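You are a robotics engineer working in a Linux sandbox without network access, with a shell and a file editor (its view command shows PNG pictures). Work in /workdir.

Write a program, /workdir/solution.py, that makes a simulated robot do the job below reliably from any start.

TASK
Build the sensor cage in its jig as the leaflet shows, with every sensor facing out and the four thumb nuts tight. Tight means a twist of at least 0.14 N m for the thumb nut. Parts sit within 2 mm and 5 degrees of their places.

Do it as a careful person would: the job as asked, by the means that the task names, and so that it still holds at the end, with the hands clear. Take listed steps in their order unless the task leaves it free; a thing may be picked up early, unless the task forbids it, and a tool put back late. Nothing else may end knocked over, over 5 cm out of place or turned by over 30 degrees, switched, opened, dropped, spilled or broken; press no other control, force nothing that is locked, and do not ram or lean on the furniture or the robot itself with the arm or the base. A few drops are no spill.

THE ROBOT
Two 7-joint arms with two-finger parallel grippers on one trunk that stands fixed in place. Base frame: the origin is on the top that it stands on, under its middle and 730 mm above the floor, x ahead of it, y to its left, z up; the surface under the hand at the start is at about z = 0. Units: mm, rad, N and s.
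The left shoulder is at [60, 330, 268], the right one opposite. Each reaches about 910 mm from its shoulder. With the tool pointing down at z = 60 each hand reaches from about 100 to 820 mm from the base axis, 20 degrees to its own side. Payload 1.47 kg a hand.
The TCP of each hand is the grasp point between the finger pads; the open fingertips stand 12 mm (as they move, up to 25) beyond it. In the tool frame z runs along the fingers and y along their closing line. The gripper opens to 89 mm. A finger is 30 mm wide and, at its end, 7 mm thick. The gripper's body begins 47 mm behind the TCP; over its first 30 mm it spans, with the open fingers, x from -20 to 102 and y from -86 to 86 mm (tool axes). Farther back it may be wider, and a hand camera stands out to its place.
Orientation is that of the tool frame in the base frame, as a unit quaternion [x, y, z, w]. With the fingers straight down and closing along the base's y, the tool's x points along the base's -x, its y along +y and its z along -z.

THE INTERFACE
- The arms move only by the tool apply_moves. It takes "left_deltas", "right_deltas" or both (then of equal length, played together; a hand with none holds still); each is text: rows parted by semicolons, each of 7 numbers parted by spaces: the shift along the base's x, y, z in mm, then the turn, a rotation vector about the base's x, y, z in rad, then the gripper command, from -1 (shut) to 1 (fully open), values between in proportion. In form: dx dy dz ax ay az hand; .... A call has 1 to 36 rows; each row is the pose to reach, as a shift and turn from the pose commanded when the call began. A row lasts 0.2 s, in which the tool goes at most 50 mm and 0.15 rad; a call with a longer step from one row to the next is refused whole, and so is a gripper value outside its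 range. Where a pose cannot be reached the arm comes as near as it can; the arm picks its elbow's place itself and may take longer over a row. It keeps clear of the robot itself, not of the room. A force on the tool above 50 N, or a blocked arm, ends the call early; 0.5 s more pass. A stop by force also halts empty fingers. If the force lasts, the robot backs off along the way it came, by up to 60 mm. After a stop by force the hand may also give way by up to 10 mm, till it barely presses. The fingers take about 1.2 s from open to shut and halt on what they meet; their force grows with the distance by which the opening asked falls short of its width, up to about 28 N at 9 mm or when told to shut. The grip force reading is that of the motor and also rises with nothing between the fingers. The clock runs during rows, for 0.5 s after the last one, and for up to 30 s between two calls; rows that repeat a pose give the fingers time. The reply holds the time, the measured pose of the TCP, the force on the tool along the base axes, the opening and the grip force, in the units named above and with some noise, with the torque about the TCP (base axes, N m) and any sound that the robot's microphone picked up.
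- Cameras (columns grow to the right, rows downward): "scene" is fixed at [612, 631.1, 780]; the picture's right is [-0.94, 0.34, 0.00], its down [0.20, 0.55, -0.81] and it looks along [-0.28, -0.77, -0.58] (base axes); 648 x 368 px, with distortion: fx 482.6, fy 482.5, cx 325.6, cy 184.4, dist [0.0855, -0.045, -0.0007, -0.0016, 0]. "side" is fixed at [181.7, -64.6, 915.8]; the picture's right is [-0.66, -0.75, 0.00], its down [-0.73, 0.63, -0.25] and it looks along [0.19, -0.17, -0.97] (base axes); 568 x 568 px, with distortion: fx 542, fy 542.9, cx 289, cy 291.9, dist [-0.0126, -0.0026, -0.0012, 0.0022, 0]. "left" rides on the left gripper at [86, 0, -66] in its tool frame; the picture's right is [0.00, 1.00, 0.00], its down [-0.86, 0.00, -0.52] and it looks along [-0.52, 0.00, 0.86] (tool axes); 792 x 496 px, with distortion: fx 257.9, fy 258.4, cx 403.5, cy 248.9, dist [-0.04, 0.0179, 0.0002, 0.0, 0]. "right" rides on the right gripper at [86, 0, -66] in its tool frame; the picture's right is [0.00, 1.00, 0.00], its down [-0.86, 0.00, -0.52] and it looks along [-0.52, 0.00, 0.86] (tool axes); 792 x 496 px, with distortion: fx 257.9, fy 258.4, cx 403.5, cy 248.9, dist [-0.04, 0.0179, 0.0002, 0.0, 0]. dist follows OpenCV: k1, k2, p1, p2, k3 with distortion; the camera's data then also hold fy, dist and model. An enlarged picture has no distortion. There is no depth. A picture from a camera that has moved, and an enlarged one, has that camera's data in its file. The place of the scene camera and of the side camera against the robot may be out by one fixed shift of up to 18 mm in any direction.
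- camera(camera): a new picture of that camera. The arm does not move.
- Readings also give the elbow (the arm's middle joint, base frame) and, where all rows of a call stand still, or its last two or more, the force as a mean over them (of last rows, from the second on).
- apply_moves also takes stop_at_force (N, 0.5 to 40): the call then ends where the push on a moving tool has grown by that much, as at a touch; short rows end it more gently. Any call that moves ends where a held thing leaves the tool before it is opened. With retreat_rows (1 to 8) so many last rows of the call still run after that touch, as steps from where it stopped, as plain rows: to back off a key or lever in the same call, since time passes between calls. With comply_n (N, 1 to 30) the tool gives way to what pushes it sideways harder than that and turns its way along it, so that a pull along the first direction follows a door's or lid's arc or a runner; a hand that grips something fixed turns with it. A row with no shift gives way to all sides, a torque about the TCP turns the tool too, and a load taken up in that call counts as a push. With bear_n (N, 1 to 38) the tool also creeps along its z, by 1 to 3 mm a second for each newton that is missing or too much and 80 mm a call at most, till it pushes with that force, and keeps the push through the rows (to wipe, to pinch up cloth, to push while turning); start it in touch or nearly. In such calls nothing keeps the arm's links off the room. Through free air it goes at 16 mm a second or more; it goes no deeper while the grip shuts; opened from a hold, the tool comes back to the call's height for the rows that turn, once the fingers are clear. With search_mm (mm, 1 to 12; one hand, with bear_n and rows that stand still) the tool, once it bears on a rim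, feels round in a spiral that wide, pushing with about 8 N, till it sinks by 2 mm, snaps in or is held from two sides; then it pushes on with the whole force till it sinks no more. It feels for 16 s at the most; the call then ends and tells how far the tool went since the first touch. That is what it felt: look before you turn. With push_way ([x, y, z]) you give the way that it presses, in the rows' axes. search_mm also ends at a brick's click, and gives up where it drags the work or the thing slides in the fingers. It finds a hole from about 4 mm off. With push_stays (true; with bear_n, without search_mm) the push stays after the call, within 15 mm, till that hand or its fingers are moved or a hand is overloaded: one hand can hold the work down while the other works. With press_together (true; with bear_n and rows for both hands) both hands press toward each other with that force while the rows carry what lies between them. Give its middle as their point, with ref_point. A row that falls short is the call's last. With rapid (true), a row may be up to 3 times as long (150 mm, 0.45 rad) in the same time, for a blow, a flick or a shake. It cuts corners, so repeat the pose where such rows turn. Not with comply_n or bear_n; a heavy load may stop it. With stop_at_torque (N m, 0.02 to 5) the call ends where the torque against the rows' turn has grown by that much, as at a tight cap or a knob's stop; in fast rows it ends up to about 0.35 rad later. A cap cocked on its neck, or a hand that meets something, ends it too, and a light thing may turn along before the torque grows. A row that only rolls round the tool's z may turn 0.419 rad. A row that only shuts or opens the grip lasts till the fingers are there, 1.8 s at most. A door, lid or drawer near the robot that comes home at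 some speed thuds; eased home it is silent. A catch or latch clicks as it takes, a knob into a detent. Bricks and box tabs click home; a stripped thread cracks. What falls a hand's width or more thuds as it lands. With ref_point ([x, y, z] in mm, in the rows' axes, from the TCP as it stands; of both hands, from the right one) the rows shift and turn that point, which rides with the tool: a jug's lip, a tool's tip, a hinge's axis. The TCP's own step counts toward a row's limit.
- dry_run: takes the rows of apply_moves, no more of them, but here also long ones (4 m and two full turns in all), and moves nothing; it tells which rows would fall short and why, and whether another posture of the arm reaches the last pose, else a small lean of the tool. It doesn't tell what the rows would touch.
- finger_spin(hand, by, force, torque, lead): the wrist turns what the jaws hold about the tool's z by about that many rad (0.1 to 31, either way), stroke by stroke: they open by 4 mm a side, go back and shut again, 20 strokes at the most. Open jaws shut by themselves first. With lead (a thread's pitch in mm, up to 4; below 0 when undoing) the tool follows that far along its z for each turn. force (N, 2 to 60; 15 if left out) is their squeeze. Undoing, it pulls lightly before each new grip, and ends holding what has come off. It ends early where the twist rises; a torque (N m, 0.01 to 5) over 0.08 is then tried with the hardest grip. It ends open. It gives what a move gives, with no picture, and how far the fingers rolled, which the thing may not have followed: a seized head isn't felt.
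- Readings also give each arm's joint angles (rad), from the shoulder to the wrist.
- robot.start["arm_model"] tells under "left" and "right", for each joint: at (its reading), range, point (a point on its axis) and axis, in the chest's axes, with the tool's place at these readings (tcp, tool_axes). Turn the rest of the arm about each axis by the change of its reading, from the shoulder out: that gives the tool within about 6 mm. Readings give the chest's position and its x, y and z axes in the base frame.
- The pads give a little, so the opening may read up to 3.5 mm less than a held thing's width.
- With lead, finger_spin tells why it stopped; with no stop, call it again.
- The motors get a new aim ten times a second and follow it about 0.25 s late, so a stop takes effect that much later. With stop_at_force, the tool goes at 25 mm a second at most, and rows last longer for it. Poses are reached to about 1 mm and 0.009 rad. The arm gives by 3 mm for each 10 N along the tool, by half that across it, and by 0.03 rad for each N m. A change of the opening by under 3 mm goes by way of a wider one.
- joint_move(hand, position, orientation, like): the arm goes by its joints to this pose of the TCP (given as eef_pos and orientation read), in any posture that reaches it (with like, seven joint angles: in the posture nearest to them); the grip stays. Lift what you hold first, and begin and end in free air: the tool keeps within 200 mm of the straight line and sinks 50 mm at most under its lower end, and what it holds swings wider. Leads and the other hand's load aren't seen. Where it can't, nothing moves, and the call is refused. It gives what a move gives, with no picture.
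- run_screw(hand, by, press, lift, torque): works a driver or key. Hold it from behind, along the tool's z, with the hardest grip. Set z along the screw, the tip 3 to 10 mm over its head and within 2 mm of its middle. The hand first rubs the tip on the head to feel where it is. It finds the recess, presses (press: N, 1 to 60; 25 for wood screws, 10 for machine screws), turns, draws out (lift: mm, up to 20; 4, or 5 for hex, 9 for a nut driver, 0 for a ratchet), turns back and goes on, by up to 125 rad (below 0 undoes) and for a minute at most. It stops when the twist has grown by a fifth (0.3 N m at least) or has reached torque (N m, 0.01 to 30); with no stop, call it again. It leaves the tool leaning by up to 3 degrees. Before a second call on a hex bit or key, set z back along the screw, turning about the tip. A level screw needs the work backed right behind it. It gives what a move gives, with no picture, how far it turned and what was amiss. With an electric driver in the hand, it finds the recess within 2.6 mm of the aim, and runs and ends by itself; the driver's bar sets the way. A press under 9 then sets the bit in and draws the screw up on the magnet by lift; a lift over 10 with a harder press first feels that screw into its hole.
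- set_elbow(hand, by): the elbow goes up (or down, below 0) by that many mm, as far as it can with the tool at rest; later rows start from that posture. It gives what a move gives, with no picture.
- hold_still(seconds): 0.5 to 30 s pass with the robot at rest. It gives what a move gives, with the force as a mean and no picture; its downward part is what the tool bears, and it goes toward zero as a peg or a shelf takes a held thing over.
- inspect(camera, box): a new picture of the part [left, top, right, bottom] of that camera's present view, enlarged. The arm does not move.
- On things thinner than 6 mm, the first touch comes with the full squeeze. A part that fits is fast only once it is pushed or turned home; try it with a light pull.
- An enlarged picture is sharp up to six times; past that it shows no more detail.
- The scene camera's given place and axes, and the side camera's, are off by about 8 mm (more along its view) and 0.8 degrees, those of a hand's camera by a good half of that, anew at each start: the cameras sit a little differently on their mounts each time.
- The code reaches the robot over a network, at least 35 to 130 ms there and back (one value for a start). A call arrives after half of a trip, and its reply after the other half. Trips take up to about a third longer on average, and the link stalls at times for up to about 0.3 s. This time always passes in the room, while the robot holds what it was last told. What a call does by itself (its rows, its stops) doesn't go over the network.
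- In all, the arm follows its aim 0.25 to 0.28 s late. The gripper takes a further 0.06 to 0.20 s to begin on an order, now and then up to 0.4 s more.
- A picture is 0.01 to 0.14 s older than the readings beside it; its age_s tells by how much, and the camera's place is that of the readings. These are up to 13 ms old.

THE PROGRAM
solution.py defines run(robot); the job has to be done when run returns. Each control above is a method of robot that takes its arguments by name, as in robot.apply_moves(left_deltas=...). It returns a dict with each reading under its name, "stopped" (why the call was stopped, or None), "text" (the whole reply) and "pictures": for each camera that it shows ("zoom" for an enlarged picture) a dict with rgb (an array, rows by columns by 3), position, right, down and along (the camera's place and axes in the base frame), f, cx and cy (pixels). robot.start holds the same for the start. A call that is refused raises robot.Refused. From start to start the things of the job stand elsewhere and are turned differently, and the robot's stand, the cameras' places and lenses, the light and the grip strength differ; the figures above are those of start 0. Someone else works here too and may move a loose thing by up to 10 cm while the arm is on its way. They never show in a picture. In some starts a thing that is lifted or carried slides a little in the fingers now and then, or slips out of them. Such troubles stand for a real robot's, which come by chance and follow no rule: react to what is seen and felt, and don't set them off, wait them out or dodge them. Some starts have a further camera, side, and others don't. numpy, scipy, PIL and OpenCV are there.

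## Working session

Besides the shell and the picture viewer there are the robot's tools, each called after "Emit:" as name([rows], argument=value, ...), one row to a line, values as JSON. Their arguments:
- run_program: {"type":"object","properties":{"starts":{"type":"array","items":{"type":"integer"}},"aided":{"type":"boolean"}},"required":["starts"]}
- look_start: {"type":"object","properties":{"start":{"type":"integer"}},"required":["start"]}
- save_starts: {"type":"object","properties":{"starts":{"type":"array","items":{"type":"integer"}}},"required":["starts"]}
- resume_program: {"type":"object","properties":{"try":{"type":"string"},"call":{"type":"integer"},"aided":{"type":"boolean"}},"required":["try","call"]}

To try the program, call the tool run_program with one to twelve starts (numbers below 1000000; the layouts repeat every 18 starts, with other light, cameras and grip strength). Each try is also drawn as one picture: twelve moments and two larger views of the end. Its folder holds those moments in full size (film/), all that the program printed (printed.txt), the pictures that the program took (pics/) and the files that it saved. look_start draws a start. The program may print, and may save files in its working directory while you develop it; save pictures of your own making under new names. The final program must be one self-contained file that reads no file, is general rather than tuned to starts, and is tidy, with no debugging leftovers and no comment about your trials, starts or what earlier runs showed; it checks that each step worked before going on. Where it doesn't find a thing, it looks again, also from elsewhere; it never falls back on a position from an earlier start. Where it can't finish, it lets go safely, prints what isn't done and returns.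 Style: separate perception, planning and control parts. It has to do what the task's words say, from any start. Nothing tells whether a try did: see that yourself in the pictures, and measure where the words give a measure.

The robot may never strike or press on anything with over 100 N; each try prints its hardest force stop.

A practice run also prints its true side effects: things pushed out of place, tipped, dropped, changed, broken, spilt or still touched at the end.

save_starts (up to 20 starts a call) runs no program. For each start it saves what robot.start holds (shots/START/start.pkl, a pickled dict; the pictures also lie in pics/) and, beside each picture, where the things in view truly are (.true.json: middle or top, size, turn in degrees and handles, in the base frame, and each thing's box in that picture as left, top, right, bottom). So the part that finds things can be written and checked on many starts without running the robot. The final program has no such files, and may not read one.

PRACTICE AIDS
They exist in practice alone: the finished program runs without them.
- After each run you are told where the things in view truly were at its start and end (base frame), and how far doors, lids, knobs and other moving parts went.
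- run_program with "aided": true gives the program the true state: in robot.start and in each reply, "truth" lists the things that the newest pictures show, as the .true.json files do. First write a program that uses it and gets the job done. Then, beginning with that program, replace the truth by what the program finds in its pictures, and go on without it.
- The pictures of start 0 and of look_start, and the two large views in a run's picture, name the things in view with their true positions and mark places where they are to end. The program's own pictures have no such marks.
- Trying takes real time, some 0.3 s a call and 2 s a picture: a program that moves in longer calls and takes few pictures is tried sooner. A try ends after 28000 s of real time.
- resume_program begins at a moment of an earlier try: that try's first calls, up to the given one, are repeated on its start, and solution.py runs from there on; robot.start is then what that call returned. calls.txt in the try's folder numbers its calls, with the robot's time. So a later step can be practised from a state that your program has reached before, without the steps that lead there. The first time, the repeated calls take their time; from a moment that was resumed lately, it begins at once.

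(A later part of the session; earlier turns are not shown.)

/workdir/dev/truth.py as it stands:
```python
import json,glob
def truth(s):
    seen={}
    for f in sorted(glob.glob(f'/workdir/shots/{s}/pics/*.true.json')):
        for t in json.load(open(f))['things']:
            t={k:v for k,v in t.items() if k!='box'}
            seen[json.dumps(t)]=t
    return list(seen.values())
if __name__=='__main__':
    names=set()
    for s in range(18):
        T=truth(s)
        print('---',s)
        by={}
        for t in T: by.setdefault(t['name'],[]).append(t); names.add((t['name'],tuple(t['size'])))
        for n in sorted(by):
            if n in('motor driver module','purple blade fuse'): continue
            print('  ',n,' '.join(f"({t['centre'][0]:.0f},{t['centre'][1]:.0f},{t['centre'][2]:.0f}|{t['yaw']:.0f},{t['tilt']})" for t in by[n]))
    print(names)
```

```bash
cd /workdir && cat dev/src/f_kinematics.py dev/src/g_planner.py dev/src/h_control.py
```

```text
# ======================================================================================
# Planning: postures of the arm
# ======================================================================================

def tool_at(position, side, lean=0.0):
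    """Fingers down, the camera towards the bearing `side`, and the hand leaning that way."""
    return upright(*position, side) @ pose(rotvec=(0, lean, 0)) @ pose(rotvec=(math.pi, 0, 0))


class Kinematics:
    """One arm. Its elbow is kept on the side of the robot's middle, away from the room."""

    def __init__(self, start, name):
        model = start['arm_model'][name]
        self.rest, self.limits = np.array(model['at']), np.array(model['range'])
        chest = pose(start['chest position'])
        chest[:3, :3] = np.transpose(start['chest axes'])
        self.axes, self.points = unit(np.array(model['axis']) @ chest[:3, :3].T), apply(chest, model['point'])
        self.tool = pose(model['tcp'])
        self.tool[:3, :3] = np.transpose(model['tool_axes'])
        self.tool = chest @ self.tool
        self.shoulder = self.points[0]
        self.inward = -np.sign(self.shoulder[1])
        self.roll = np.sign(self.axes[6] @ self.tool[:3, 2])
        self.solved = {}

    def forward(self, angles):
        """The tool's pose, the joints' axes and a point on each."""
        T, axes, points = np.eye(4), [], []
        for axis, point, turn in zip(self.axes, self.points, angles - self.rest):
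            axes.append(T[:3, :3] @ axis)
            points.append(apply(T, point))
            joint = pose(rotvec=axis * turn)
            joint[:3, 3] = point - joint[:3, :3] @ point
            T = T @ joint
        return T @ self.tool, np.array(axes), np.array(points)

    def solve(self, target, swivel, flipped):
        """Joint angles for a pose of the tool with the third joint at `swivel`, or None.

        A flipped wrist reaches closer to the arm's own column.
        """
        reach = target[:3, 3] - self.shoulder
        bearing = math.atan2(reach[1], reach[0]) * self.axes[0, 2]
        wrist = (-math.pi, -1.1) if flipped else (0, 1.1)
        angles, free = np.array([bearing - swivel, -0.2, swivel, 2.2, *wrist, 0]), [0, 1, 3, 4, 5, 6]
        angles[6] = yaw_of(inverse(self.forward(angles)[0]) @ target) * self.roll
        for _ in range(15):
            tool, axes, points = self.forward(angles)
            miss = np.r_[target[:3, 3] - tool[:3, 3], 200 * rotvec_of(target @ inverse(tool))]
            if np.abs(miss).max() < 0.5:
                angles[[4, 6]] = wrap(angles[[4, 6]])
                return angles if self.room(angles)[:6].min() > 0.03 else None
            jacobian = np.vstack([np.cross(axes, tool[:3, 3] - points).T, 200 * axes.T])
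            step = np.linalg.lstsq(jacobian[:, free], miss, rcond=1e-3)[0]
            angles[free] += step / max(1.0, np.abs(step).max() / 0.5)
        return None

    def room(self, angles):
        """How far each joint is from the nearer end of its range."""
        return np.minimum(angles - self.limits[:, 0], self.limits[:, 1] - angles)

    def strain(self, angles):
        inside = (self.forward(angles)[2][3, 1] - self.shoulder[1]) * self.inward
        elbow = (inside - np.clip(inside, 10, 110)) / 45
        return elbow ** 2 + 0.7 * angles[2] ** 2 + 25 * np.sum(np.clip(0.25 - self.room(angles)[:6], 0, 1) ** 2)

    def postures(self, target, flipped):
        """{swivel: (strain, joint angles)} for a pose of the tool, without regard to the last joint's range."""
        key = (flipped, *np.round(target[:3, 3] / 3), *np.round(target[:3, 2] / 0.015))
        if key not in self.solved:
            swivels = np.arange(0.15, 1.4, 0.2) if flipped else np.arange(-0.6, 1.3, 0.3)
            options = {swivel: self.solve(target, swivel, flipped) for swivel in swivels}
            self.solved[key] = target, {swivel: (self.strain(angles), angles) for swivel, angles in options.items()
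                                        if angles is not None and is_flipped(angles) == flipped and angles[4] < 1.9}
        solved_for, options = self.solved[key]
        turn = yaw_of(inverse(solved_for) @ target) * self.roll
        return {swivel: (strain, np.r_[angles[:6], wrap(angles[6] + turn)]) for swivel, (strain, angles) in options.items()}

    def approach(self, poses, flipped):
        """(strain, first joint angles) for going through the poses in one posture; (inf, None) if there is none."""
        options, best = [], (math.inf, None)
        for target in poses:
            options.append(self.postures(target, flipped))
            if not options[-1]:
                return best
        for swivel in set.intersection(*map(set, options)):
            strains, postures = zip(*(option[swivel] for option in options))
            room = min(self.room(angles)[6] for angles in postures)
            strain = max(strains) + 3 * max(0, 0.5 - room)
            if room > 0.08 and np.ptp(postures, axis=0).max() < 2 and strain < best[0]:
                best = strain, postures[0]
        return best

    def posture(self, target, flipped=False):
        return self.approach([target], flipped)[1]

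    def radius(self, point):
        return float(np.linalg.norm((point - self.shoulder)[:2]))

    def outward(self, point, radius):
        """The point, pushed away from the column to at least that radius."""
        push = max(0.0, radius / self.radius(point) - 1)
        return point + push * (point - self.shoulder) * (1, 1, 0)


def is_flipped(angles):
    return angles[4] < -1.9


# ======================================================================================
# Planning: choosing among poses of the hand
# ======================================================================================

CLEAR_HEIGHT = 118.0    # above all parts, loose or fitted
PALM = Shape(palm_solids(), 12).points


@functools.lru_cache(None)
def finger_points(opening):
    return Shape(finger_solids(opening, LIGHT), 5).points


def above(tool, height):
    """The pose drawn back along the fingers up to that height."""
    return tool @ pose((0, 0, min(0.0, (height - tool[2, 3]) / tool[2, 2])))


def lifted(tool, height):
    """The pose raised straight up to that height."""
    return raised(tool, max(0.0, height - tool[2, 3]))


class Planner:
    """Keeps the hand off known things, and its bulk near the middle of the work, away from the room."""

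    def __init__(self, kinematics):
        self.arm = kinematics
        self.own_body = [cone(*kinematics.shoulder[:2], 0, 330, 62, 62, sides=16), cone(0, 0, 0, 500, 45, 45, sides=12)]
        self.middle = kinematics.shoulder * (1, 1, 0) + (280, 100 * kinematics.inward, 0)

    @property
    def hub(self):
        """A place where the wrist has room to turn all round."""
        return self.arm.outward(self.middle, 300)

    def extent(self, tool):
        """How far the hand's body reaches out from the middle, and how near it comes to the robot's."""
        points = apply(tool, PALM)
        return (np.linalg.norm((points - self.middle)[:, :2], axis=1).max(),
                min(solid.distance(points).min() for solid in self.own_body))

    def risk(self, tool, obstacles=(), opening=30):
        """The cost of having the hand at this pose; infinite where it would hit something."""
        out, near = self.extent(tool)
        palm, fingers = apply(tool, PALM), apply(tool, finger_points(opening))
        berths = [(near, 40), (palm[:, 2].min() - 5, 25)]
        for solid in obstacles:
            berths += [(solid.distance(palm).min() - 3, 15), (solid.distance(fingers).min(), 8)]
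        if min(clearance for clearance, _ in berths) < 0.5:
            return math.inf
        return (max(0, out - 230) / 50) ** 2 + sum(3 * max(0, 1 - clearance / berth) ** 2 for clearance, berth in berths)

    def visit(self, poses, start, flip_cost=2.0):
        """(cost, first joint angles) for going through the poses, coming from the posture `start`."""
        best = (math.inf, None)
        for flipped in (is_flipped(start), not is_flipped(start)):
            extra = flip_cost * (flipped != is_flipped(start)) + 0.5 * flipped
            strain, angles = self.arm.approach(poses, flipped) if extra < best[0] else (math.inf, None)
            if angles is not None:
                best = min(best, (extra + strain + 0.15 * abs(angles[6] - start[6]), angles), key=first)
        return best

    def is_clear(self, start, goal):
        """Whether the way by the joints keeps as clear of everything as its ends do."""
        tools = [self.arm.forward(angles)[0] for angles in np.linspace(start, goal, 15)]
        out, near = np.transpose([self.extent(tool) for tool in tools])
        heights = np.array([tool[2, 3] for tool in tools])
        return (out.max() < max(300, out[0] + 6, out[-1] + 6) and near.min() > min(25, near[0] - 4, near[-1] - 4)
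                and heights.min() > min(heights[0], heights[-1]) - 6)

    def route(self, start, goal):
        """Postures to go through on the way. Turns that need room are made at the hub."""
        flips = is_flipped(start) != is_flipped(goal)
        if not flips and self.is_clear(start, goal):
            return []
        begin, end = (np.r_[self.at_hub(is_flipped(angles))[:6], angles[6]] for angles in (start, goal))
        return list(np.linspace(begin, end, 6 if flips else 2))

    def at_hub(self, flipped):
        place = self.hub + (0, 0, 230)
        if flipped:
            place[:2] = self.arm.shoulder[:2] + 250 * unit((place - self.arm.shoulder)[:2])
        return min(self.arm.postures(tool_at(place, 0), flipped).values(), key=first)[1]

    def looks(self, tool, start, best_turn):
        """Two (pose, joint angles) with the camera swung to either side of where it is at this pose."""
        chosen = []
        for sign in (-1, 1):
            options = []
            for turn in (0.35, 0.7, 1.1, 1.5, 2.0):
                look = tool @ upright(0, 0, 0, sign * turn)
                cost, angles = self.visit([look], start, 6)
                options.append((cost + self.risk(look) + 2 * (turn - best_turn) ** 2, look, angles))
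            chosen.append(min(options, key=first))
        return [(look, angles) for cost, look, angles in chosen if cost < math.inf]


# ======================================================================================
# Control
# ======================================================================================

class Dropped(Trouble):
    """The part has left the fingers."""


def between(start, end, share):
    T = pose(rotvec=rotvec_of(end @ inverse(start)) * share) @ start
    T[:3, 3] = start[:3, 3] + (end[:3, 3] - start[:3, 3]) * share
    return T


class Hand:
    """One arm with its gripper. `aim` is the pose commanded, `pose` the one measured."""

    MOST_ROWS = 36
    WIDEST = 89.0

    def __init__(self, robot, name):
        self.robot, self.name = robot, name
        self.kinematics = Kinematics(robot.start, name)
        self.command, self.held_width = 1.0, None
        self.note(robot.start)

    def note(self, reply, aim=None):
        """Takes over the readings of a reply."""
        def reading(key):
            return np.array(reply[f'{self.name}_{key}'], float)

        self.pose = pose(reading('eef_pos'), Rotation.from_quat(reading('orientation')).as_rotvec())
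        self.aim = self.pose if aim is None or reply['stopped'] else aim
        self.angles, self.opening = reading('joint angles'), float(reading('width'))
        self.force = reading('mean force' if f'{self.name}_mean force' in reply else 'contact_force')
        self.squeeze, self.stopped = float(reading('grasp_force')), reply['stopped']
        if self.held_width is not None and (self.opening < 0.45 * self.held_width or self.squeeze < 6):
            self.held_width = None
            raise Dropped('it slipped out of the fingers')

    def rows(self, poses):
        rows = [[*(T[:3, 3] - self.aim[:3, 3]), *rotvec_of(T @ inverse(self.aim)), self.command] for T in poses]
        return {f'{self.name}_deltas': '; '.join(' '.join(f'{value:.4f}' for value in row) for row in rows)}

    def follow(self, poses, **options):
        """Goes through the poses, one a row. Tells whether nothing stopped it."""
        for first in range(0, len(poses), self.MOST_ROWS):
            part = poses[first:first + self.MOST_ROWS]
            self.note(self.robot.apply_moves(**self.rows(part), **options), part[-1])
            if self.stopped:
                return False
        return True

    def move(self, target, step=30.0, **options):
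        """Goes straight there, `step` mm a row."""
        count = math.ceil(max(np.linalg.norm(target[:3, 3] - self.aim[:3, 3]) / step,
                              np.linalg.norm(rotvec_of(target @ inverse(self.aim))) / 0.13, 1))
        return self.follow([between(self.aim, target, (k + 1) / count) for k in range(count)] + [target], **options)

    def swing(self, target, angles):
        """Goes by the joints."""
        reply = self.robot.joint_move(hand=self.name, position=[float(v) for v in target[:3, 3]],
                                      orientation=[float(v) for v in Rotation.from_matrix(target[:3, :3]).as_quat()],
                                      like=[float(v) for v in angles])
        self.note(reply, target)
        if self.stopped:
            raise Trouble(f'the arm was {self.stopped}')

    def set_opening(self, opening):
        """The fingers go there with the next move."""
        self.command, self.held_width = 2 * opening / self.WIDEST - 1, None

    def open(self, opening):
        self.set_opening(opening)
        self.follow([self.aim] * 3)

    def grip(self, width):
        """Shuts on a thing of that width."""
        self.open(0)
        if abs(self.opening - width) > min(3.0, 0.6 * width) or self.squeeze < 8:
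            raise Trouble('the fingers did not shut on it')
        self.held_width = self.opening
```

```bash
cd /workdir && cat dev/src/i_task.py; cat dev/dbg.py dev/lib.py dev/lg
```

```text
# ======================================================================================
# The job
# ======================================================================================

class Plan(NamedTuple):
    cost: float
    grasp: np.ndarray
    angles: np.ndarray
    seat: int = None
    seating: np.ndarray = None
    seat_angles: np.ndarray = None


class Builder:
    def __init__(self, robot):
        self.robot = robot
        self.hand, self.idle_hand = Hand(robot, 'right'), Hand(robot, 'left')
        self.arm = self.hand.kinematics
        self.eye, self.planner = Eye(robot, self.hand), Planner(self.arm)
        self.kinds = [Post(), Panel(), Lid(), Nut()]
        self.jig, self.top = None, None
        self.loose = {kind: [] for kind in self.kinds}
        self.fitted = {kind: {} for kind in self.kinds}
        self.hang = FINGER_REACH

    # ---------------------------------------------------------------- getting about

    @property
    def height(self):
        return CLEAR_HEIGHT + max(self.hang, 50)

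    def travel(self, target, angles):
        hand = self.hand
        if angles is None:
            raise Trouble('a pose is out of reach')
        if hand.pose[2, 3] < self.height - 5:
            hand.move(above(hand.aim, self.height))
        try:
            for waypoint in self.planner.route(hand.angles, angles):
                hand.swing(self.arm.forward(waypoint)[0], waypoint)
            hand.swing(target, angles)
        except self.robot.Refused as refusal:
            raise Trouble(f'a move was refused: {refusal}')

    def obstacles(self, but=None):
        solids = [box(-66, 66, -66, 66, 0, 9).moved(self.jig), box(-55, 55, -55, 55, 0, BOLT_TOP).moved(self.jig)]
        for kind, parts in self.loose.items():
            solids += [solid for part in parts if 16 < gap(part, but) < 200 for solid in placed(kind.stand_in, part)]
        return solids

    def scenery(self, but):
        known = [(kind, part) for kind in self.kinds for part in (*self.loose[kind], *self.fitted[kind].values())]
        return [solid for kind, part in known if 16 < gap(part, but) < 130 for solid in placed(kind.stand_in, part)]

    # ---------------------------------------------------------------- looking round

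    def get_ready(self):
        left, right = self.idle_hand, self.hand
        rest = tool_at(left.kinematics.shoulder * (1, 1, 0) + (290, -30, 330), math.pi - 0.5)
        left.swing(rest, left.kinematics.posture(rest))
        right.open(4)
        angles = np.r_[self.arm.posture(tool_at((*self.planner.hub[:2], 320), QUARTER))[:6], right.angles[6]]
        right.swing(self.arm.forward(angles)[0], angles)

    def ring(self, centre, height, bearings):
        """Takes the hand over a place, with the camera at each bearing from straight out."""
        reach = centre - self.arm.shoulder
        for bearing in sorted(bearings, key=lambda bearing: bearing * np.sign(self.hand.angles[6])):
            target = tool_at((*centre[:2], height), math.atan2(reach[1], reach[0]) + bearing)
            self.travel(target, self.arm.posture(target))
            yield bearing

    def look_round(self, bearings=np.arange(-2.5, 2.6, 1.0)):
        return [self.eye.wide() for _ in self.ring(self.planner.hub, 310, bearings)]

    def take_stock(self, views):
        self.top = TopView(views, self.jig[:2, 3] - (380, 340), self.jig[:2, 3] + (280, 380), 2.0)
        for kind in self.kinds:
            self.loose[kind] = [guess for guess in kind.guesses(self.top) if gap(guess, self.jig) > 70]

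    def find_jig(self):
        eye, planner = self.eye, self.planner
        views = self.look_round((-2.1, 0, 2.1))
        seen = sight_jig(views, planner.hub, 280)
        planner.middle = seen[0][1][:3, 3]
        views = self.look_round()
        wide, sightings = zip(*sight_jig(views, planner.middle, 110))
        self.jig, eye.mount, support = calibrate(wide, sightings[0], eye.mount, (4, 3, 2, 1.5), sightings)
        outline = apply(self.jig, list(itertools.product((-56, 56), (-56, 56), (SOCKET_FLOOR, BOLT_TOP))))
        close = []
        for height, bearings in ((260, (-1, 1)), (175, (-2, 0, 2))):
            close += [eye.close(outline) for _ in self.ring(self.arm.outward(self.jig[:3, 3], 240), height, bearings)]
        self.jig, eye.mount, support = calibrate(close, self.jig, eye.mount, (2, 1, 0.6, 0.4))
        for view in views:
            view.mount = eye.mount
        self.take_stock(views)

    # ---------------------------------------------------------------- picking

    def pick_plans(self, kind, part):
        planner, obstacles, plans = self.planner, self.obstacles(part), []
        for cost, grasp in kind.grasps(part):
            cost += planner.risk(grasp, obstacles, kind.opening)
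            if cost < math.inf:
                effort, angles = planner.visit([above(grasp, self.height), grasp], self.hand.angles)
                plans += [Plan(cost + effort, grasp, angles)] if angles is not None else []
        return sorted(plans, key=lambda plan: plan.cost)

    def spots(self):
        """Free places on the bench that are easy to work at, with their costs."""
        top, room = self.top, free_room(self.top, self.jig)
        reach = np.hypot(top.x - self.arm.shoulder[0], top.y - self.arm.shoulder[1])
        out = np.hypot(top.x - self.jig[0, 3], top.y - self.jig[1, 3])
        score = np.minimum(room, 60) - np.clip(250 - reach, 0, None) / 2 - np.abs(out - 150) / 6
        return [((60 - value) / 20, upright(x, y)) for value, x, y, _ in top.peaks(lambda yaw: score, [0], 3, 60)]

    def plan(self, kind, part):
        planner, best = self.planner, Plan(math.inf, None, None)
        targets = [(0, number, seating) for number, seat in enumerate(kind.seats(self.jig))
                   if number not in self.fitted[kind] for seating in kind.seatings(seat)]
        if isinstance(kind, (Nut, Post)):
            targets += [(6 + cost, None, spot @ upright(0, 0, 0, yaw)) for cost, spot in self.spots() for yaw in turns(2 * math.pi, 45)]
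        obstacles = self.obstacles(part)
        for plan in self.pick_plans(kind, part):
            if plan.cost > best.cost - 0.5:
                break
            for cost, number, seating in targets:
                goal = seating @ inverse(part) @ plan.grasp
                cost += plan.cost
                if cost > best.cost or (isinstance(kind, Nut) and number is not None and tilt_of(goal) > 0.05):
                    continue
                effort, angles = planner.visit([raised(goal, CLEAR_HEIGHT - seating[2, 3]), goal], plan.angles, 4)
                cost += effort
                if cost < best.cost:
                    cost += planner.risk(goal, obstacles if number is None else ())
                if cost < best.cost:
                    best = plan._replace(cost=cost, seat=number, seating=seating, seat_angles=angles)
        if best.grasp is None:
            raise Trouble(f'no way to carry the {kind.name}')
        return best

    def examine(self, kind, guess):
        plans = self.pick_plans(kind, guess)
        if not plans:
            return None
        views = []
        for look in self.planner.looks(above(plans[0].grasp, self.height), plans[0].angles, kind.look_turn):
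            self.travel(*look)
            views.append(self.eye.close(kind.bounds(guess, kind.slack + 4)))
        scenery = self.scenery(guess)
        part = scan(views, kind.shape, kind.variants(guess), kind.slack, 1.2, scenery)
        part, support = fit(views, kind.shape, part, kind.spread, (2.5, 1.5, 1, 0.6), scenery)
        if isinstance(kind, Panel) and sensor_evidence(views, part) < 0:
            part = part @ upright(0, 0, 0, math.pi)
        return (part, views) if support > 0.45 else None

    def find(self, kind):
        for _ in range(2):
            guesses = self.loose[kind]
            while guesses:
                found = self.examine(kind, guesses[0])
                guesses.pop(0)
                if found:
                    return found
            self.take_stock(self.look_round())
        raise Trouble(f'no {kind.name} found')

    def pick(self, kind, part, views, plan):
        hand, grasp = self.hand, plan.grasp
        hold = inverse(grasp) @ part
        self.travel(above(grasp, self.height), plan.angles)
        hand.set_opening(kind.opening)
        top = apply(part, kind.shape.points)[:, 2].max()
        hand.move(above(grasp, top + FINGER_REACH + 28))
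        view = self.eye.close(kind.bounds(part, 6))
        if fit([view], kind.shape, part, np.array(kind.spread) / 4, (1, 0.6), self.scenery(part))[1] < 0.35:
            raise Trouble(f'the {kind.name} is no longer there')
        part, support = fit(views + [view], kind.shape, part, np.array(kind.spread) / 2, (1.5, 1, 0.6), self.scenery(part))
        grasp = part @ inverse(hold)
        if isinstance(kind, (Post, Panel)):
            grasp = tool_at(apply(part, (0, 0, kind.grip_height + 12)) + (0, 0, FINGER_REACH - 12), yaw_of(grasp))
        hand.move(above(grasp, top + FINGER_REACH + 8))
        if not hand.move(grasp, 4, stop_at_force=6):
            raise Trouble('the fingers met something')
        hand.grip(kind.thickness)
        hold = inverse(hand.pose) @ part
        hold[1, 3] = 0
        if isinstance(kind, (Post, Panel)):
            hold[:3, :3] = np.round(hold[:3, :3])
        self.in_hand(kind, hold)
        self.hang = max(FINGER_REACH, apply(hold, kind.shape.points)[:, 2].max())
        hand.move(raised(hand.aim, 20), 4)
        hand.move(above(hand.aim, self.height))
        self.in_hand(kind, hold)
        return hold

    def in_hand(self, kind, hold):
        view = self.eye.close(kind.bounds(self.hand.pose @ hold, 10))
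        part, support = fit([view], kind.shape, view.tool @ hold, (2, 0.5, 3, 0.01, 0.05, 0.01), (4, 2, 1, 0.6), frame=view.tool)
        return inverse(view.tool) @ part

    # ---------------------------------------------------------------- placing

    def set_down(self, kind, hold, plan):
        hand, goal = self.hand, plan.seating @ inverse(hold)
        self.travel(lifted(goal, self.height), plan.seat_angles)
        hand.move(raised(goal, 15))
        hand.move(raised(goal, -4), 1.5, stop_at_force=4)
        hand.open(kind.opening)
        self.hang = FINGER_REACH
        hand.move(above(hand.aim, self.height))
        self.loose[kind].insert(0, plan.seating)

    def place(self, kind, hold, plan):
        hand, seat = self.hand, plan.seating
        goal = seat @ inverse(hold)
        self.travel(lifted(goal, self.height), plan.seat_angles)
        hand.move(raised(goal, kind.entry + 10))
        seen = self.in_hand(kind, hold)
        if np.linalg.norm(seen[:3, 3] - hold[:3, 3]) > 1.2:
            hold = seen
            goal = seat @ inverse(hold)
        hand.move(raised(goal, kind.entry + 4), 4)
        for offset in [(0, 0), (0, 0.6), (0, -0.6), (1, 0), (-1, 0), (0, 1.2), (0, -1.2), (2, 0), (-2, 0)]:
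            aim = goal @ pose((*offset, 0))
            hand.move(raised(aim, kind.entry + 3), 2)
            hand.move(raised(aim, kind.entry - 6), 0.7, stop_at_force=5)
            if isinstance(kind, Nut) or hand.pose[2, 3] - goal[2, 3] < kind.entry - 4:
                break
        else:
            raise Trouble(f'the {kind.name} does not go in')
        if isinstance(kind, Nut):
            self.in_hand(kind, hold)
            hand.set_opening(kind.opening)
            hand.note(self.robot.finger_spin(hand=hand.name, by=6, force=15, torque=0.22, lead=THREAD_PITCH))
        else:
            if kind.entry > 20:
                hand.move(raised(goal, 8), 4, stop_at_force=12)
            hand.move(raised(goal, -4), 1, stop_at_force=10)
        hand.open(kind.opening)
        self.hang = FINGER_REACH
        hand.move(lifted(hand.aim, self.height))
        view = self.eye.close(kind.bounds(seat, 10))
        part, support = fit([view], kind.shape, seat, (1, 1, 2, 0.01, 0.01, 0.04), (2, 1, 0.6), self.scenery(seat))
        self.fitted[kind][plan.seat] = part

    def build(self):
        self.get_ready()
        self.find_jig()
        for kind in self.kinds:
            troubles = 0
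            while len(self.fitted[kind]) < len(kind.seats(self.jig)) and troubles < 2:
                try:
                    part, views = self.find(kind)
                    plan = self.plan(kind, part)
                    hold = self.pick(kind, part, views, plan)
                    (self.set_down if plan.seat is None else self.place)(kind, hold, plan)
                except Trouble as trouble:
                    print(kind.name, trouble)
                    troubles += 1
                    self.hand.open(kind.opening)
                    self.hang = FINGER_REACH
                    self.robot.camera(camera='scene')
                    self.take_stock(self.look_round())


def run(robot):
    Builder(robot).build()




# ---------------------------------------------------------------- dev only
import time as _time, pickle as _pickle, sys as _sys, traceback as _tb
np.set_printoptions(precision=2, suppress=True, linewidth=220)
_LOG = []
_N = [0]; _LIMIT = 5000
def _log(*a):
    _LOG.append(' '.join(str(x) for x in a))
    with open('log.txt', 'a') as f: f.write(_LOG[-1] + '\n')
def _p(T):
    return f'{T[:3,3]} yaw {math.degrees(yaw_of(T)):.1f} up {np.degrees(T[:2,2]*np.sign(T[2,2]))}'
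def _who():
    return '>'.join(f.name for f in _tb.extract_stack()[:-2] if f.name in _NAMES)
_NAMES = {n for n in dir(Builder) if not n.startswith('__')} - {'build'}
class _Spy:
    def __init__(s, robot): s._r = robot; s.start = robot.start; s.Refused = robot.Refused
    def __getattr__(s, name):
        def call(**kw):
            opts = {k: v for k, v in kw.items() if not k.endswith('deltas') and k not in ('hand', 'camera', 'orientation', 'like', 'position')}
            try: r = getattr(s._r, name)(**kw)
            except s._r.Refused as e:
                _log('--', name, 'REFUSED', _who(), e, np.array(kw.get('position', 0)), np.array(kw.get('like', 0))); raise
            _N[0] += 1
            if _N[0] > _LIMIT: raise RuntimeError('limit')
            if name == 'dry_run': _log(_N[0], name, r['text'][:200]); return r
            if name in ('camera', 'inspect'):
                for p in r['pictures'].values(): p['n'] = _N[0]
                _log(_N[0], name, _who()); return r
            f = r.get('right_mean force', r['right_contact_force'])
            head = r['text'].split('time:')[0].strip().replace('\n', ' ')[:400]
            if name == 'finger_spin': head = ' | '.join(l for l in r['text'].split('\n') if not l.startswith(('left', 'right_', 'chest', 'time')))[:500]
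            extra = [l for l in r['text'].split('\n') if 'sound' in l.lower() or 'heard' in l.lower()]
            _log(_N[0], f"{r['time']:.0f}s", name[:5], _who(), opts or '', np.array(r['right_eef_pos']), 'F', np.array(f), 'T', np.array(r['right_ft_torque']),
                 'w', r['right_width'], r['right_grasp_force'], 'el', int(r['right_elbow'][1]), np.array(r['right_joint angles']) if name == 'joint_move' else '', r['stopped'] or '', head, *extra)
            return r
        return call
_View = View.__init__
def _vi(s, picture, *a): _View(s, picture, *a); s.n = picture.get('n', 0)
View.__init__ = _vi
def _overlay(view, shape, T, scenery):
    im = view.rgb[:, :, ::-1].astype(np.float32); im = (255 * (im / 255) ** 0.7).astype(np.uint8).copy()
    m = EdgeMatch(view, shape, T, view.camera, 0.6, scenery)
    if len(m.points):
        for a, w, k in zip(view.project(apply(T, m.points)), m.weights, np.abs(m.misfit(T, view.camera))):
            cv2.circle(im, tuple(np.round(a).astype(int)), 2, (0, 255, 0) if w > .1 and k < .3 else (0, 0, 255), -1)
    return im
_fit = fit; _K = [0]
def fit(views, shape, guess, spread, reaches, scenery=(), frame=None):
    T, sup = _fit(views, shape, guess, spread, reaches, scenery, frame)
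    D = inverse(guess) @ T; _K[0] += 1
    if frame is not None:
        A, B = inverse(frame) @ guess, inverse(frame) @ T; D = B @ inverse(A); D[:3, 3] = B[:3, 3] - A[:3, 3]
    name = {id(POST): 'post', id(PANEL): 'panel', id(LID): 'lid', id(NUT): 'nut', id(JIG): 'jig'}.get(id(shape), 'other')
    _log('   FIT', _K[0], name, _who(), [v.n for v in views], _p(T), 'moved', D[:3, 3], np.degrees(rotvec_of(D)), f'sup {sup:.2f}')
    cv2.imwrite(f'fit{_K[0]:03d}.jpg', np.hstack([_overlay(v, shape, T, scenery)[:496] for v in views[-3:]]), [cv2.IMWRITE_JPEG_QUALITY, 80])
    return T, sup
_cal = calibrate
def calibrate(views, *a):
    J, M, sup = _cal(views, *a)
    _log('   CAL', len(views), _p(J), 'mount', M[:3, 3], np.degrees(rotvec_of(M)), f'sup {sup:.2f}')
    _pickle.dump((J, M), open('cal.pkl', 'wb'))
    return J, M, sup
_se = sensor_evidence
def sensor_evidence(views, panel):
    e = _se(views, panel); _log('   SENSOR', round(float(e), 3)); return e
_plan = Builder.plan
def plan(s, *a):
    p = _plan(s, *a); _log('   PLAN', round(p.cost, 2), _p(p.grasp), p.angles, p.seat_angles, 'seat', p.seat); return p
Builder.plan = plan
_Trouble = Trouble.__init__
def _ti(s, *a): _Trouble(s, *a); _log('   TROUBLE', _who(), *a)
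Trouble.__init__ = _ti
_run = run
def run(robot):
    t = _time.time()
    try: _run(_Spy(robot))
    except Exception:
        _log(_tb.format_exc()); print(_tb.format_exc()[-400:])
    print('real', round(_time.time() - t), 's; cpu', round(_time.process_time()), 'troubles', sum('TROUBLE' in l for l in _LOG))
import glob, json, sys, time, pickle
_src=''.join(open(f).read() for f in sorted(glob.glob('/workdir/dev/src/[a-z]_*.py')))
exec(compile(_src,'src','exec'))
sys.path.insert(0,'/workdir/dev')
from truth import truth
from vis import loadpic, sheet
np.set_printoptions(precision=2,suppress=True,linewidth=170)
JIGS={s:(336,-150) for s in range(18)}
JIGS.update({0:(336,-250),8:(336,-350),10:(336,-350),11:(286,-300),12:(286,-300),13:(236,-350),17:(336,-250)})
def overlay(view,shape,T,reach=1,scenery=(),scale=1,gain=1):
    im=cv2.resize(np.clip(view.rgb[:,:,::-1]*float(gain),0,255).astype(np.uint8),None,fx=scale,fy=scale,interpolation=cv2.INTER_CUBIC)
    m=EdgeMatch(view,shape,T,view.camera,reach,scenery)
    uv=view.project(apply(T,m.points)); e=np.abs(m.misfit(T,view.camera))
    for a,w,k in zip(uv,m.weights,e):
        cv2.circle(im,tuple(np.round((a+.5)*scale-.5).astype(int)),1,(0,255,0) if w>.1 and k<.3 else (0,0,255),-1)
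    return im
def runviews(run):
    """log number -> picture path"""
    R=f'/workdir/runs/{run}/'
    ns=[int(l.split()[0]) for l in open(R+'log.txt') if len(l.split())>1 and l.split()[1] in('inspect','camera')]
    fs=sorted((f for f in glob.glob(R+'pics/*.png') if not f.split('/')[-1].startswith('000')),key=lambda f:int(f.split('/')[-1].split('_')[0]))
    if len(ns)!=len(fs): print('mismatch',len(ns),len(fs))
    return dict(zip(ns[::-1],fs[::-1]))
#!/bin/bash
# usage: lg run_dir from to [extra exclude]
awk -v a=$2 -v b=$3 '/^[0-9]/{n=$1} n>=a&&n<=b' /workdir/runs/$1/log.txt | grep -v " inspect \| camera ${4:+\|$4}" | sed -E 's/ +/ /g; s/\[ /[/g; s/ \]/]/g; s/; the commanded pose.*//; s/\(right hand\): the force on the tool changed by as much as was asked/F/; s/\{.stop_at_force.: ([0-9.]+)\}/sf\1/; s/>go_to>travel//' | cut -c1-${W:-200}
```

View /workdir/start0/pics/000_scene.png

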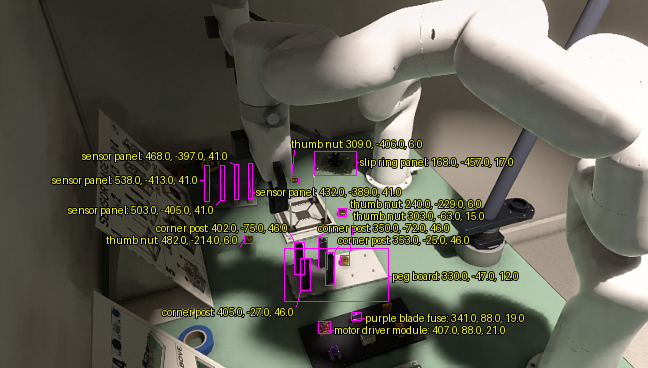

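View /workdir/start0/pics/000_side.png

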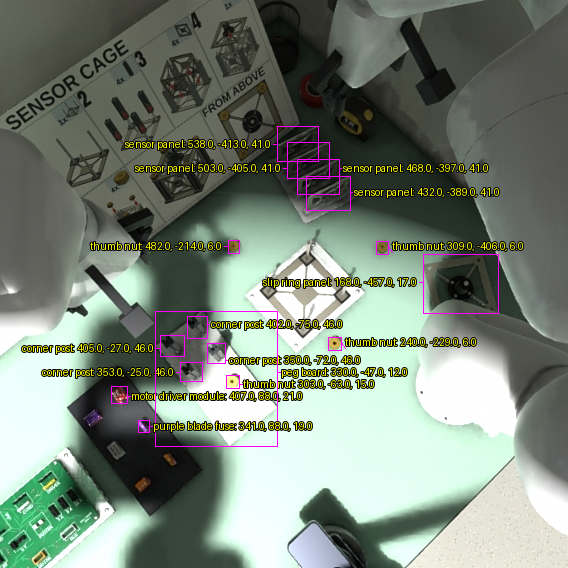

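```bash
cd /workdir && ls runs; ls runs/013_start106 | head -20; cat dev/fake.py; cat dev/truth.py; cat dev/vis.py; cat dev/m.py; cat dev/x2.py dev/x3.py
```

```text
002_start4
003_start4
004_start4
005_start4
006_start4
007_start11
008_start0
008_start1
008_start10
008_start2
008_start22
008_start23
008_start24
008_start25
008_start26
008_start27
008_start29
008_start3
009_start13
010_start13
010_start4
011_start4
012_start13
013_start100
013_start101
013_start102
013_start103
013_start104
013_start105
013_start106
013_start107
013_start108
013_start109
013_start110
013_start111
cal.pkl
calls.txt
film
film.png
fit001.jpg
fit002.jpg
fit003.jpg
fit004.jpg
fit005.jpg
fit006.jpg
fit007.jpg
fit008.jpg
fit009.jpg
fit010.jpg
fit011.jpg
fit012.jpg
fit013.jpg
fit014.jpg
fit015.jpg
fit016.jpg
# offline check of planning over all layouts, from the true places
from lib import *
class R:
    Refused=RuntimeError
for s in map(int,sys.argv[1:]):
    R.start=pickle.load(open(f'/workdir/shots/{s}/start.pkl','rb'))
    b=Builder(R); b.jig=upright(*JIGS[s]); b.planner.middle=b.jig[:3,3]
    T=truth(s); t0=time.time(); out=[]
    for k in b.kinds:
        h={'corner post':38,'sensor panel':35,'slip ring panel':17,'thumb nut':6}[k.name]
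        b.loose[k]=[upright(t['centre'][0],t['centre'][1],t['centre'][2]-h,math.radians(t['yaw'])) for t in T if t['name']==k.name]
    b.spots=lambda:[(0,b.jig@upright(140,0))]
    b.hand.angles=b.planner.at_hub(False)
    for k in b.kinds:
        out.append('|')
        while b.loose[k]:
            part=b.loose[k].pop(0)
            try: p=b.plan(k,part)
            except Trouble: out.append(f'FAIL{part[:2,3]}'); continue
            if p.seat is None: b.loose[k].insert(0,p.seating)
            else: b.fitted[k][p.seat]=p.seating
            goal=p.seating@inverse(part)@p.grasp
            a0,a1=p.angles,p.seat_angles
            n=len(b.planner.looks(above(p.grasp,b.height),a0,k.look_turn))
            out.append(f"{p.cost:.1f}{'F'*int(is_flipped(a0))}{'f'*int(is_flipped(a1))}{'L'*(tilt_of(p.grasp)>.1)}{'h'*(len(b.planner.route(a0,a1))>0)}{'!'*(2-n)}{'S'*(p.seat is None)}")
            b.hand.angles=a1
    print(s,*out,f'{time.time()-t0:.0f}s')
import json,glob
def truth(s):
    seen={}
    for f in sorted(glob.glob(f'/workdir/shots/{s}/pics/*.true.json')):
        for t in json.load(open(f))['things']:
            t={k:v for k,v in t.items() if k!='box'}
            seen[json.dumps(t)]=t
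    return list(seen.values())
if __name__=='__main__':
    names=set()
    for s in range(18):
        T=truth(s)
        print('---',s)
        by={}
        for t in T: by.setdefault(t['name'],[]).append(t); names.add((t['name'],tuple(t['size'])))
        for n in sorted(by):
            if n in('motor driver module','purple blade fuse'): continue
            print('  ',n,' '.join(f"({t['centre'][0]:.0f},{t['centre'][1]:.0f},{t['centre'][2]:.0f}|{t['yaw']:.0f},{t['tilt']})" for t in by[n]))
    print(names)
import math
import cv2
import numpy as np
from scipy.spatial.transform import Rotation

def pose(p=(0, 0, 0), rotvec=(0, 0, 0)):
    T = np.eye(4)
    T[:3, :3] = cv2.Rodrigues(np.asarray(rotvec, float))[0]
    T[:3, 3] = p
    return T
def inv(T):
    Q = np.eye(4)
    Q[:3, :3] = T[:3, :3].T
    Q[:3, 3] = -T[:3, :3].T @ T[:3, 3]
    return Q
def apply(T, P): return np.asarray(P, float) @ T[:3, :3].T + T[:3, 3]
def unit(v): return v / (np.linalg.norm(v, axis=-1, keepdims=True) + 1e-12)

class View:
    def __init__(s, pic, mount=None):
        s.rgb = pic['rgb']
        s.f = np.array([pic['f'], pic.get('fy', pic['f'])])
        s.c = np.array([pic['cx'], pic['cy']])
        s.dist = pic.get('dist')
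        s.given = np.eye(4)
        U, _, Vt = np.linalg.svd(np.column_stack([pic['right'], pic['down'], pic['along']]))
        s.given[:3, :3] = U @ Vt
        s.given[:3, 3] = pic['position']
        s.mount = np.eye(4) if mount is None else mount
        s.size = np.array(s.rgb.shape[1::-1])
        s.img = cv2.GaussianBlur(np.sqrt(s.rgb.astype(np.float32) + 8), (0, 0), 0.7)
    @property
    def T(s): return s.given @ s.mount
    def pixel(s, Q):
        xy = Q[..., :2] / np.maximum(Q[..., 2:], 1e-3)
        if s.dist is not None:
            k1, k2, p1, p2, k3 = s.dist
            x, y = xy[..., 0], xy[..., 1]
            r2 = np.minimum(x * x + y * y, 5)
            g = 1 + r2 * (k1 + r2 * (k2 + r2 * k3))
            xy = np.stack([x * g + 2 * p1 * x * y + p2 * (r2 + 2 * x * x), y * g + p1 * (r2 + 2 * y * y) + 2 * p2 * x * y], -1)
        return xy * s.f + s.c
    def project(s, P): return s.pixel(apply(inv(s.T), P))
    def sample(s, uv, img=None):
        uv = uv.astype(np.float32)
        return cv2.remap(s.img if img is None else img, uv[..., 0], uv[..., 1], cv2.INTER_LINEAR, borderMode=cv2.BORDER_REPLICATE)

OPEN, DARK, LIGHT, HIDES = 0, 1, 2, 3
class Solid:
    """convex hull between two rings of corners"""
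    def __init__(s, lower, upper, tone):
        lower, upper = np.asarray(lower, float), np.asarray(upper, float)
        s.tone = tone
        nxt = lambda a: np.roll(a, -1, 0)
        s.edges = np.concatenate([np.stack(e, 1) for e in ((lower, nxt(lower)), (upper, nxt(upper)), (lower, upper))])
        sides = np.cross(nxt(upper) - lower, nxt(lower) - upper)
        cap = lambda r: np.cross(r - r.mean(0), nxt(r) - r.mean(0)).sum(0)
        n = unit(np.vstack([sides, cap(lower), cap(upper)]))
        at = np.vstack([lower, lower[:1], upper[:1]])
        s.centre = (lower.mean(0) + upper.mean(0)) / 2
        n *= np.sign(((at - s.centre) * n).sum(1))[:, None]
        s.n, s.d = n, (n * at).sum(1)
        s.lower, s.upper = lower, upper
        s.radius = np.linalg.norm(np.vstack([lower, upper]) - s.centre, axis=1).max()
    def moved(s, T, tone=None): return Solid(apply(T, s.lower), apply(T, s.upper), s.tone if tone is None else tone)
    def hit(s, eye, rays):
        out = np.full(len(rays), np.inf)
        v = s.centre - eye
        near = np.flatnonzero(v @ v - (rays @ v) ** 2 <= s.radius ** 2)
        den = rays[near] @ s.n.T
        den[np.abs(den) < 1e-9] = 1e-9
        t = (s.d - s.n @ eye) / den
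        t0, t1 = np.where(den < 0, t, -np.inf).max(1), np.where(den > 0, t, np.inf).min(1)
        out[near] = np.where((t0 < t1) & (t0 > 0), t0, np.inf)
        return out
def prism(xy, z0, z1, tone):
    xy = np.asarray(xy, float)
    return Solid(np.c_[xy, np.full(len(xy), z0)], np.c_[xy, np.full(len(xy), z1)], tone)
def box(x0, x1, y0, y1, z0, z1, tone): return prism([(x0, y0), (x1, y0), (x1, y1), (x0, y1)], z0, z1, tone)
def ring(x, y, z, r, n=24):
    a = np.arange(n) * 2 * np.pi / n
    return np.c_[x + r * np.cos(a), y + r * np.sin(a), np.full(n, z)]
def cone(x, y, z0, z1, r0, r1, tone, n=24): return Solid(ring(x, y, z0, r0, n), ring(x, y, z1, r1, n), tone)
def fourfold(solids): return [b.moved(pose(rotvec=(0, 0, k * np.pi / 2))) for k in range(4) for b in solids]

class Model:
    def __init__(s, solids, spacing=1.5, like=None):
        s.solids = solids
        E = np.concatenate([b.edges for b in solids if b.tone != HIDES])
        if like is None:
            count = np.maximum(1, np.round(np.linalg.norm(E[:, 1] - E[:, 0], axis=1) / spacing)).astype(int)
            s.which = np.repeat(np.arange(len(E)), count)
            s.frac = np.concatenate([(np.arange(n) + 0.5) / n for n in count])[:, None]
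        else: s.which, s.frac = like.which, like.frac
        E = E[s.which]
        s.points = E[:, 0] + (E[:, 1] - E[:, 0]) * s.frac
        s.tangents = unit(E[:, 1] - E[:, 0])
    def outline(s, eye, others=(), margin=0.5):
        solids = list(s.solids) + list(others)
        tones = np.array([b.tone for b in solids] + [OPEN])
        def cast(P):
            rays = unit(P - eye)
            t = np.array([b.hit(eye, rays) for b in solids] + [np.full(len(P), 1e6)])
            return tones[t.argmin(0)], t.min(0)
        P = s.points
        side = unit(np.cross(s.tangents, P - eye))
        (ta, da), (tb, db) = cast(P - 0.01 * side), cast(P + 0.01 * side)
        keep = np.flatnonzero((ta != tb) & (ta != HIDES) & (tb != HIDES) & (np.minimum(da, db) > np.linalg.norm(P - eye, axis=1) - 0.3))
        ok = (cast(P[keep] - margin * side[keep])[0] == ta[keep]) & (cast(P[keep] + margin * side[keep])[0] == tb[keep])
        keep = keep[ok]
        return keep, side[keep], (ta[keep] == DARK) * 1 - (tb[keep] == DARK) * 1

def match(view, T, model, reach, others=()):
    """T: model in camera frame; reach in mm"""
    eye = inv(T)[:3, 3]
    keep, side, sign = model.outline(eye, others)
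    P = model.points[keep]
    Q = apply(T, P)
    uv = view.pixel(Q)
    tang = unit(view.pixel(apply(T, P + 0.1 * model.tangents[keep])) - uv)
    nrm = np.c_[-tang[:, 1], tang[:, 0]]
    per_mm = ((view.pixel(apply(T, P + 0.1 * side)) - uv) * nrm).sum(1) * 10
    nrm *= np.sign(per_mm)[:, None]; per_mm = np.abs(per_mm)
    inside = (Q[:, 2] > 10) & (uv > 4).all(1) & (uv < view.size - 5).all(1)
    keep, uv, tang, nrm, sign, per_mm = (a[inside] for a in (keep, uv, tang, nrm, sign, per_mm))
    if not len(keep): return None
    span = np.maximum(reach * per_mm, 2.0)
    n = int(min(span.max(), 90)) + 2
    s = np.arange(-n, n + 1)
    line = uv[:, None] + s[None, :, None] * nrm[:, None]
    prof = sum(view.sample(line + k * tang[:, None]) for k in (-2, 0, 2)) / 3
    g = (prof[:, 2:] - prof[:, :-2]) / 2
    g = np.where(sign[:, None] != 0, sign[:, None] * g.mean(2), np.sqrt((g ** 2).mean(2)))
    s = s[2:-2]
    mid = g[:, 1:-1]
    peak = (mid >= g[:, :-2]) & (mid > g[:, 2:]) & (np.abs(s) <= span[:, None])
    score = np.where(peak, mid, 0) * np.exp(-0.7 * (s / span[:, None]) ** 2)
    best = score.argmax(1); i = np.arange(len(best))
    a, b, c = g[i, best], g[i, best + 1], g[i, best + 2]
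    off = s[best] + np.clip(0.5 * (a - c) / np.minimum(a - 2 * b + c, -1e-6), -0.5, 0.5)
    strength = np.where(score[i, best] > 0, b, 0)
    return dict(keep=keep, at=uv + off[:, None] * nrm, nrm=nrm, per_mm=per_mm, weight=np.clip((strength - 0.06) / 0.3, 0, 1), sign=sign, strength=strength)

def draw(view, T, model, m, name=None, good=None):
    im = cv2.resize(view.rgb[:, :, ::-1], None, fx=2, fy=2, interpolation=cv2.INTER_CUBIC)
    if m is not None:
        uv = view.pixel(apply(T, model.points[m['keep']]))
        for k, (a, b, w) in enumerate(zip(uv, m['at'], m['weight'])):
            cv2.circle(im, tuple(np.round(a * 2 + .5).astype(int)), 2, (0, 0, 255), -1)
            if w > 0: cv2.circle(im, tuple(np.round(b * 2 + .5).astype(int)), 1, (0, 255, 0), -1)
    if name: cv2.imwrite(name, im)
    return im

def bundle(views, build, place, x0, sigma, reaches, verbose=True):
    """dev: build(x)->solids ; place(x, i, view)->model in camera"""
    x = np.array(x0, float); sigma = np.array(sigma, float); free = np.flatnonzero(sigma > 0)
    base = Model(build(x))
    cache = {}
    for reach in reaches:
        M = Model(build(x), like=base)
        ms = [match(v, place(x, i, v), M, reach) for i, v in enumerate(views)]
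        def res(x, pts=None):
            pts = Model(build(x), like=base).points if pts is None else pts
            return np.concatenate([((v.pixel(apply(place(x, i, v), pts[m['keep']])) - m['at']) * m['nrm']).sum(1) / m['per_mm'] for i, (v, m) in enumerate(zip(views, ms)) if m])
        w0 = np.concatenate([m['weight'] for m in ms if m])
        r = res(x)
        J = np.column_stack([(res(x + np.eye(len(x))[k] * sigma[k] * 1e-3) - r) / 1e-3 for k in free])
        d = np.zeros(len(free)); sc = max(reach / 3, 0.08)
        for _ in range(8):
            w = w0 / (1 + ((r + J @ d) / sc) ** 2) ** 2 / (0.3 + sc) ** 2
            d = -np.linalg.solve(J.T @ (J * w[:, None]) + np.eye(len(free)), J.T @ (w * r) + (x - x0)[free] / sigma[free])
        x[free] += d * sigma[free]
        e = np.abs(r + J @ d)[w0 > 0]
        if verbose: print(f'reach {reach} n {len(r)} med {np.median(e):.3f} in0.2 {(e < 0.2).mean():.2f}')
    return x, M, ms

import json
def loadpic(path):
    d = json.load(open(path[:-4] + '.json'))
    d = {k: (np.array(v) if isinstance(v, list) else v) for k, v in d.items()}
    d['rgb'] = cv2.imread(path)[:, :, ::-1].copy()
    return d
def rectify(view, T, w, h, ppm, grid=5, gain=1):
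    u, v = np.meshgrid((np.arange(int(w * ppm)) + .5) / ppm - w / 2, h / 2 - (np.arange(int(h * ppm)) + .5) / ppm)
    uv = view.project(apply(T, np.dstack([u, v, 0 * u])))
    im = np.clip(view.sample(uv, view.rgb).astype(float) * gain, 0, 255).astype(np.uint8)[:, :, ::-1].copy()
    if grid:
        for a in np.arange(-100, 101, grid):
            x = int(round((a + w / 2) * ppm)); y = int(round((h / 2 - a) * ppm))
            o = im.copy(); cv2.line(o, (x, 0), (x, im.shape[0]), (0, 0, 255)); cv2.line(o, (0, y), (im.shape[1], y), (0, 0, 255)); im = cv2.addWeighted(im, .7, o, .3, 0)
            cv2.putText(im, str(a), (x + 1, 10), 0, .35, (0, 255, 255)); cv2.putText(im, str(a), (0, y - 1), 0, .35, (0, 255, 255))
    return im
def sheet(ims, cols, name='/workdir/dev/v.png'):
    h = max(t.shape[0] for t in ims); w = max(t.shape[1] for t in ims)
    T = [np.pad(t, ((0, h - t.shape[0]), (0, w - t.shape[1]), (0, 0))) for t in ims]
    while len(T) % cols: T.append(np.zeros_like(T[0]))
    cv2.imwrite(name, np.vstack([np.hstack(T[i:i + cols]) for i in range(0, len(T), cols)]))
#!/usr/bin/env python3
# usage: m.py cols scale files...
import sys,cv2,numpy as np,os
cols=int(sys.argv[1]); sc=float(sys.argv[2]); T=[]
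for f in sys.argv[3:]:
    im=cv2.imread(f)
    if sc!=1: im=cv2.resize(im,None,fx=sc,fy=sc,interpolation=cv2.INTER_AREA)
    cv2.putText(im,os.path.basename(f)[:-4],(5,16),0,0.5,(0,255,255),1)
    T.append(im)
h=max(t.shape[0] for t in T); w=max(t.shape[1] for t in T)
T=[np.pad(t,((0,h-t.shape[0]),(0,w-t.shape[1]),(0,0))) for t in T]
while len(T)%cols: T.append(np.zeros_like(T[0]))
cv2.imwrite('/workdir/dev/v.png',np.vstack([np.hstack(T[i:i+cols]) for i in range(0,len(T),cols)]))

_ARM={'left': {'at': [0.4372, 0.15603, 0.27943, 1.55526, -0.04311, 1.43641, -2.42199], 'range': [[-3.05433, 3.05433], [-2.02458, 2.05949], [-3.05433, 3.05433], [-0.05236, 3.15905], [-3.05433, 3.05433], [-1.65806, 3.10669], [-3.05433, 3.05433]], 'point': [[60.0, 330.0, 0.0], [60.0, 330.0, 0.0], [101.3, 310.7, 289.5], [140.3, 276.5, 281.6], [405.6, 48.5, 312.5], [405.6, 48.5, 312.5], [462.8, -1.5, 215.5]], 'axis': [[0.0, 0.0, -1.0], [0.4235, 0.9059, 0.0], [-0.1408, 0.0658, -0.9879], [0.6539, 0.7554, -0.0429], [-0.7455, 0.6529, 0.134], [0.6589, 0.7523, -0.0001], [0.0001, 0.0, 1.0]], 'slides': [False, False, False, False, False, False, False], 'tcp': [462.8, -1.5, 65.7], 'tool_axes': [[-1.0, -0.0003, 0.0001], [-0.0003, 1.0, -0.0001], [-0.0001, 0.0, -1.0]]}, 'right': {'at': [-1.11701, -1.0924, 0.65589, 2.42793, 0.57701, 1.68337, 2.43683], 'range': [[-3.05433, 3.05433], [-2.02458, 2.05949], [-3.05433, 3.05433], [-0.05236, 3.15905], [-3.05433, 3.05433], [-1.65806, 3.10669], [-3.05433, 3.05433]], 'point': [[60.0, -330.0, 0.0], [60.0, -330.0, 0.0], [-54.0, -96.2, 134.9], [-16.9, -99.4, 171.9], [264.4, -282.6, 274.9], [264.4, -282.6, 274.9], [322.4, -331.8, 178.0]], 'axis': [[0.0, 0.0, 1.0], [0.8988, 0.4384, 0.0], [-0.3892, 0.7978, 0.4604], [0.5892, 0.5998, -0.5414], [0.7577, -0.6428, 0.1124], [0.6468,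 0.7626, 0.0008], [0.0007, 0.0005, -1.0]], 'slides': [False, False, False, False, False, False, False], 'tcp': [322.5, -331.7, 28.2], 'tool_axes': [[-1.0, -0.0013, -0.0007], [-0.0013, 1.0, 0.0005], [0.0007, 0.0005, -1.0]]}}
_J=np.array([[0.9999945120991343, -0.003312970210301311, 0.0, 335.28534567881405], [0.003312970210301311, 0.9999945120991343, 0.0, -149.76444721100603], [0.0, 0.0, 1.0, 0.0], [0.0, 0.0, 0.0, 1.0]]); _M=np.array([[0.9999955010664822, -0.001510739021352655, 0.002591430956923876, -0.4124274181110353], [0.0015127575895586202, 0.9999985537951283, -0.0007771564366548026, -0.7720990630211271], [-0.002590253128629279, 0.0007810731471275528, 0.9999963402500374, 0.6417773397434466], [0.0, 0.0, 0.0, 1.0]])
def _x(robot):
    _log([k for k in robot.start])
    st=dict(robot.start); st.setdefault('arm_model',_ARM)
    st['pictures']=robot.camera(camera='right')['pictures']
    robot.start=st
    b=Builder(robot); b.hand.command=16/44.5-1
    b.jig,b.eye.mount=_J,_M; b.planner.hub=_J[:3,3].copy()
    post,panel,lid,nut=b.kinds
    Lid.look_turn=0.35; Nut.look_turn=0.5
    b.loose[lid]=[upright(246,-350,0,math.radians(-96))]
    b.loose[nut]=[upright(231,-138),upright(304,-252),upright(150,-265),upright(206,92)]
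    for kind in (lid,nut):
        for seat in kind.seats(b.jig)[:2]:
            part,views=b.find(kind)
            b.place(kind,b.pick(kind,part,views,seat),seat)
_run=_x
_LIMIT = 62
```

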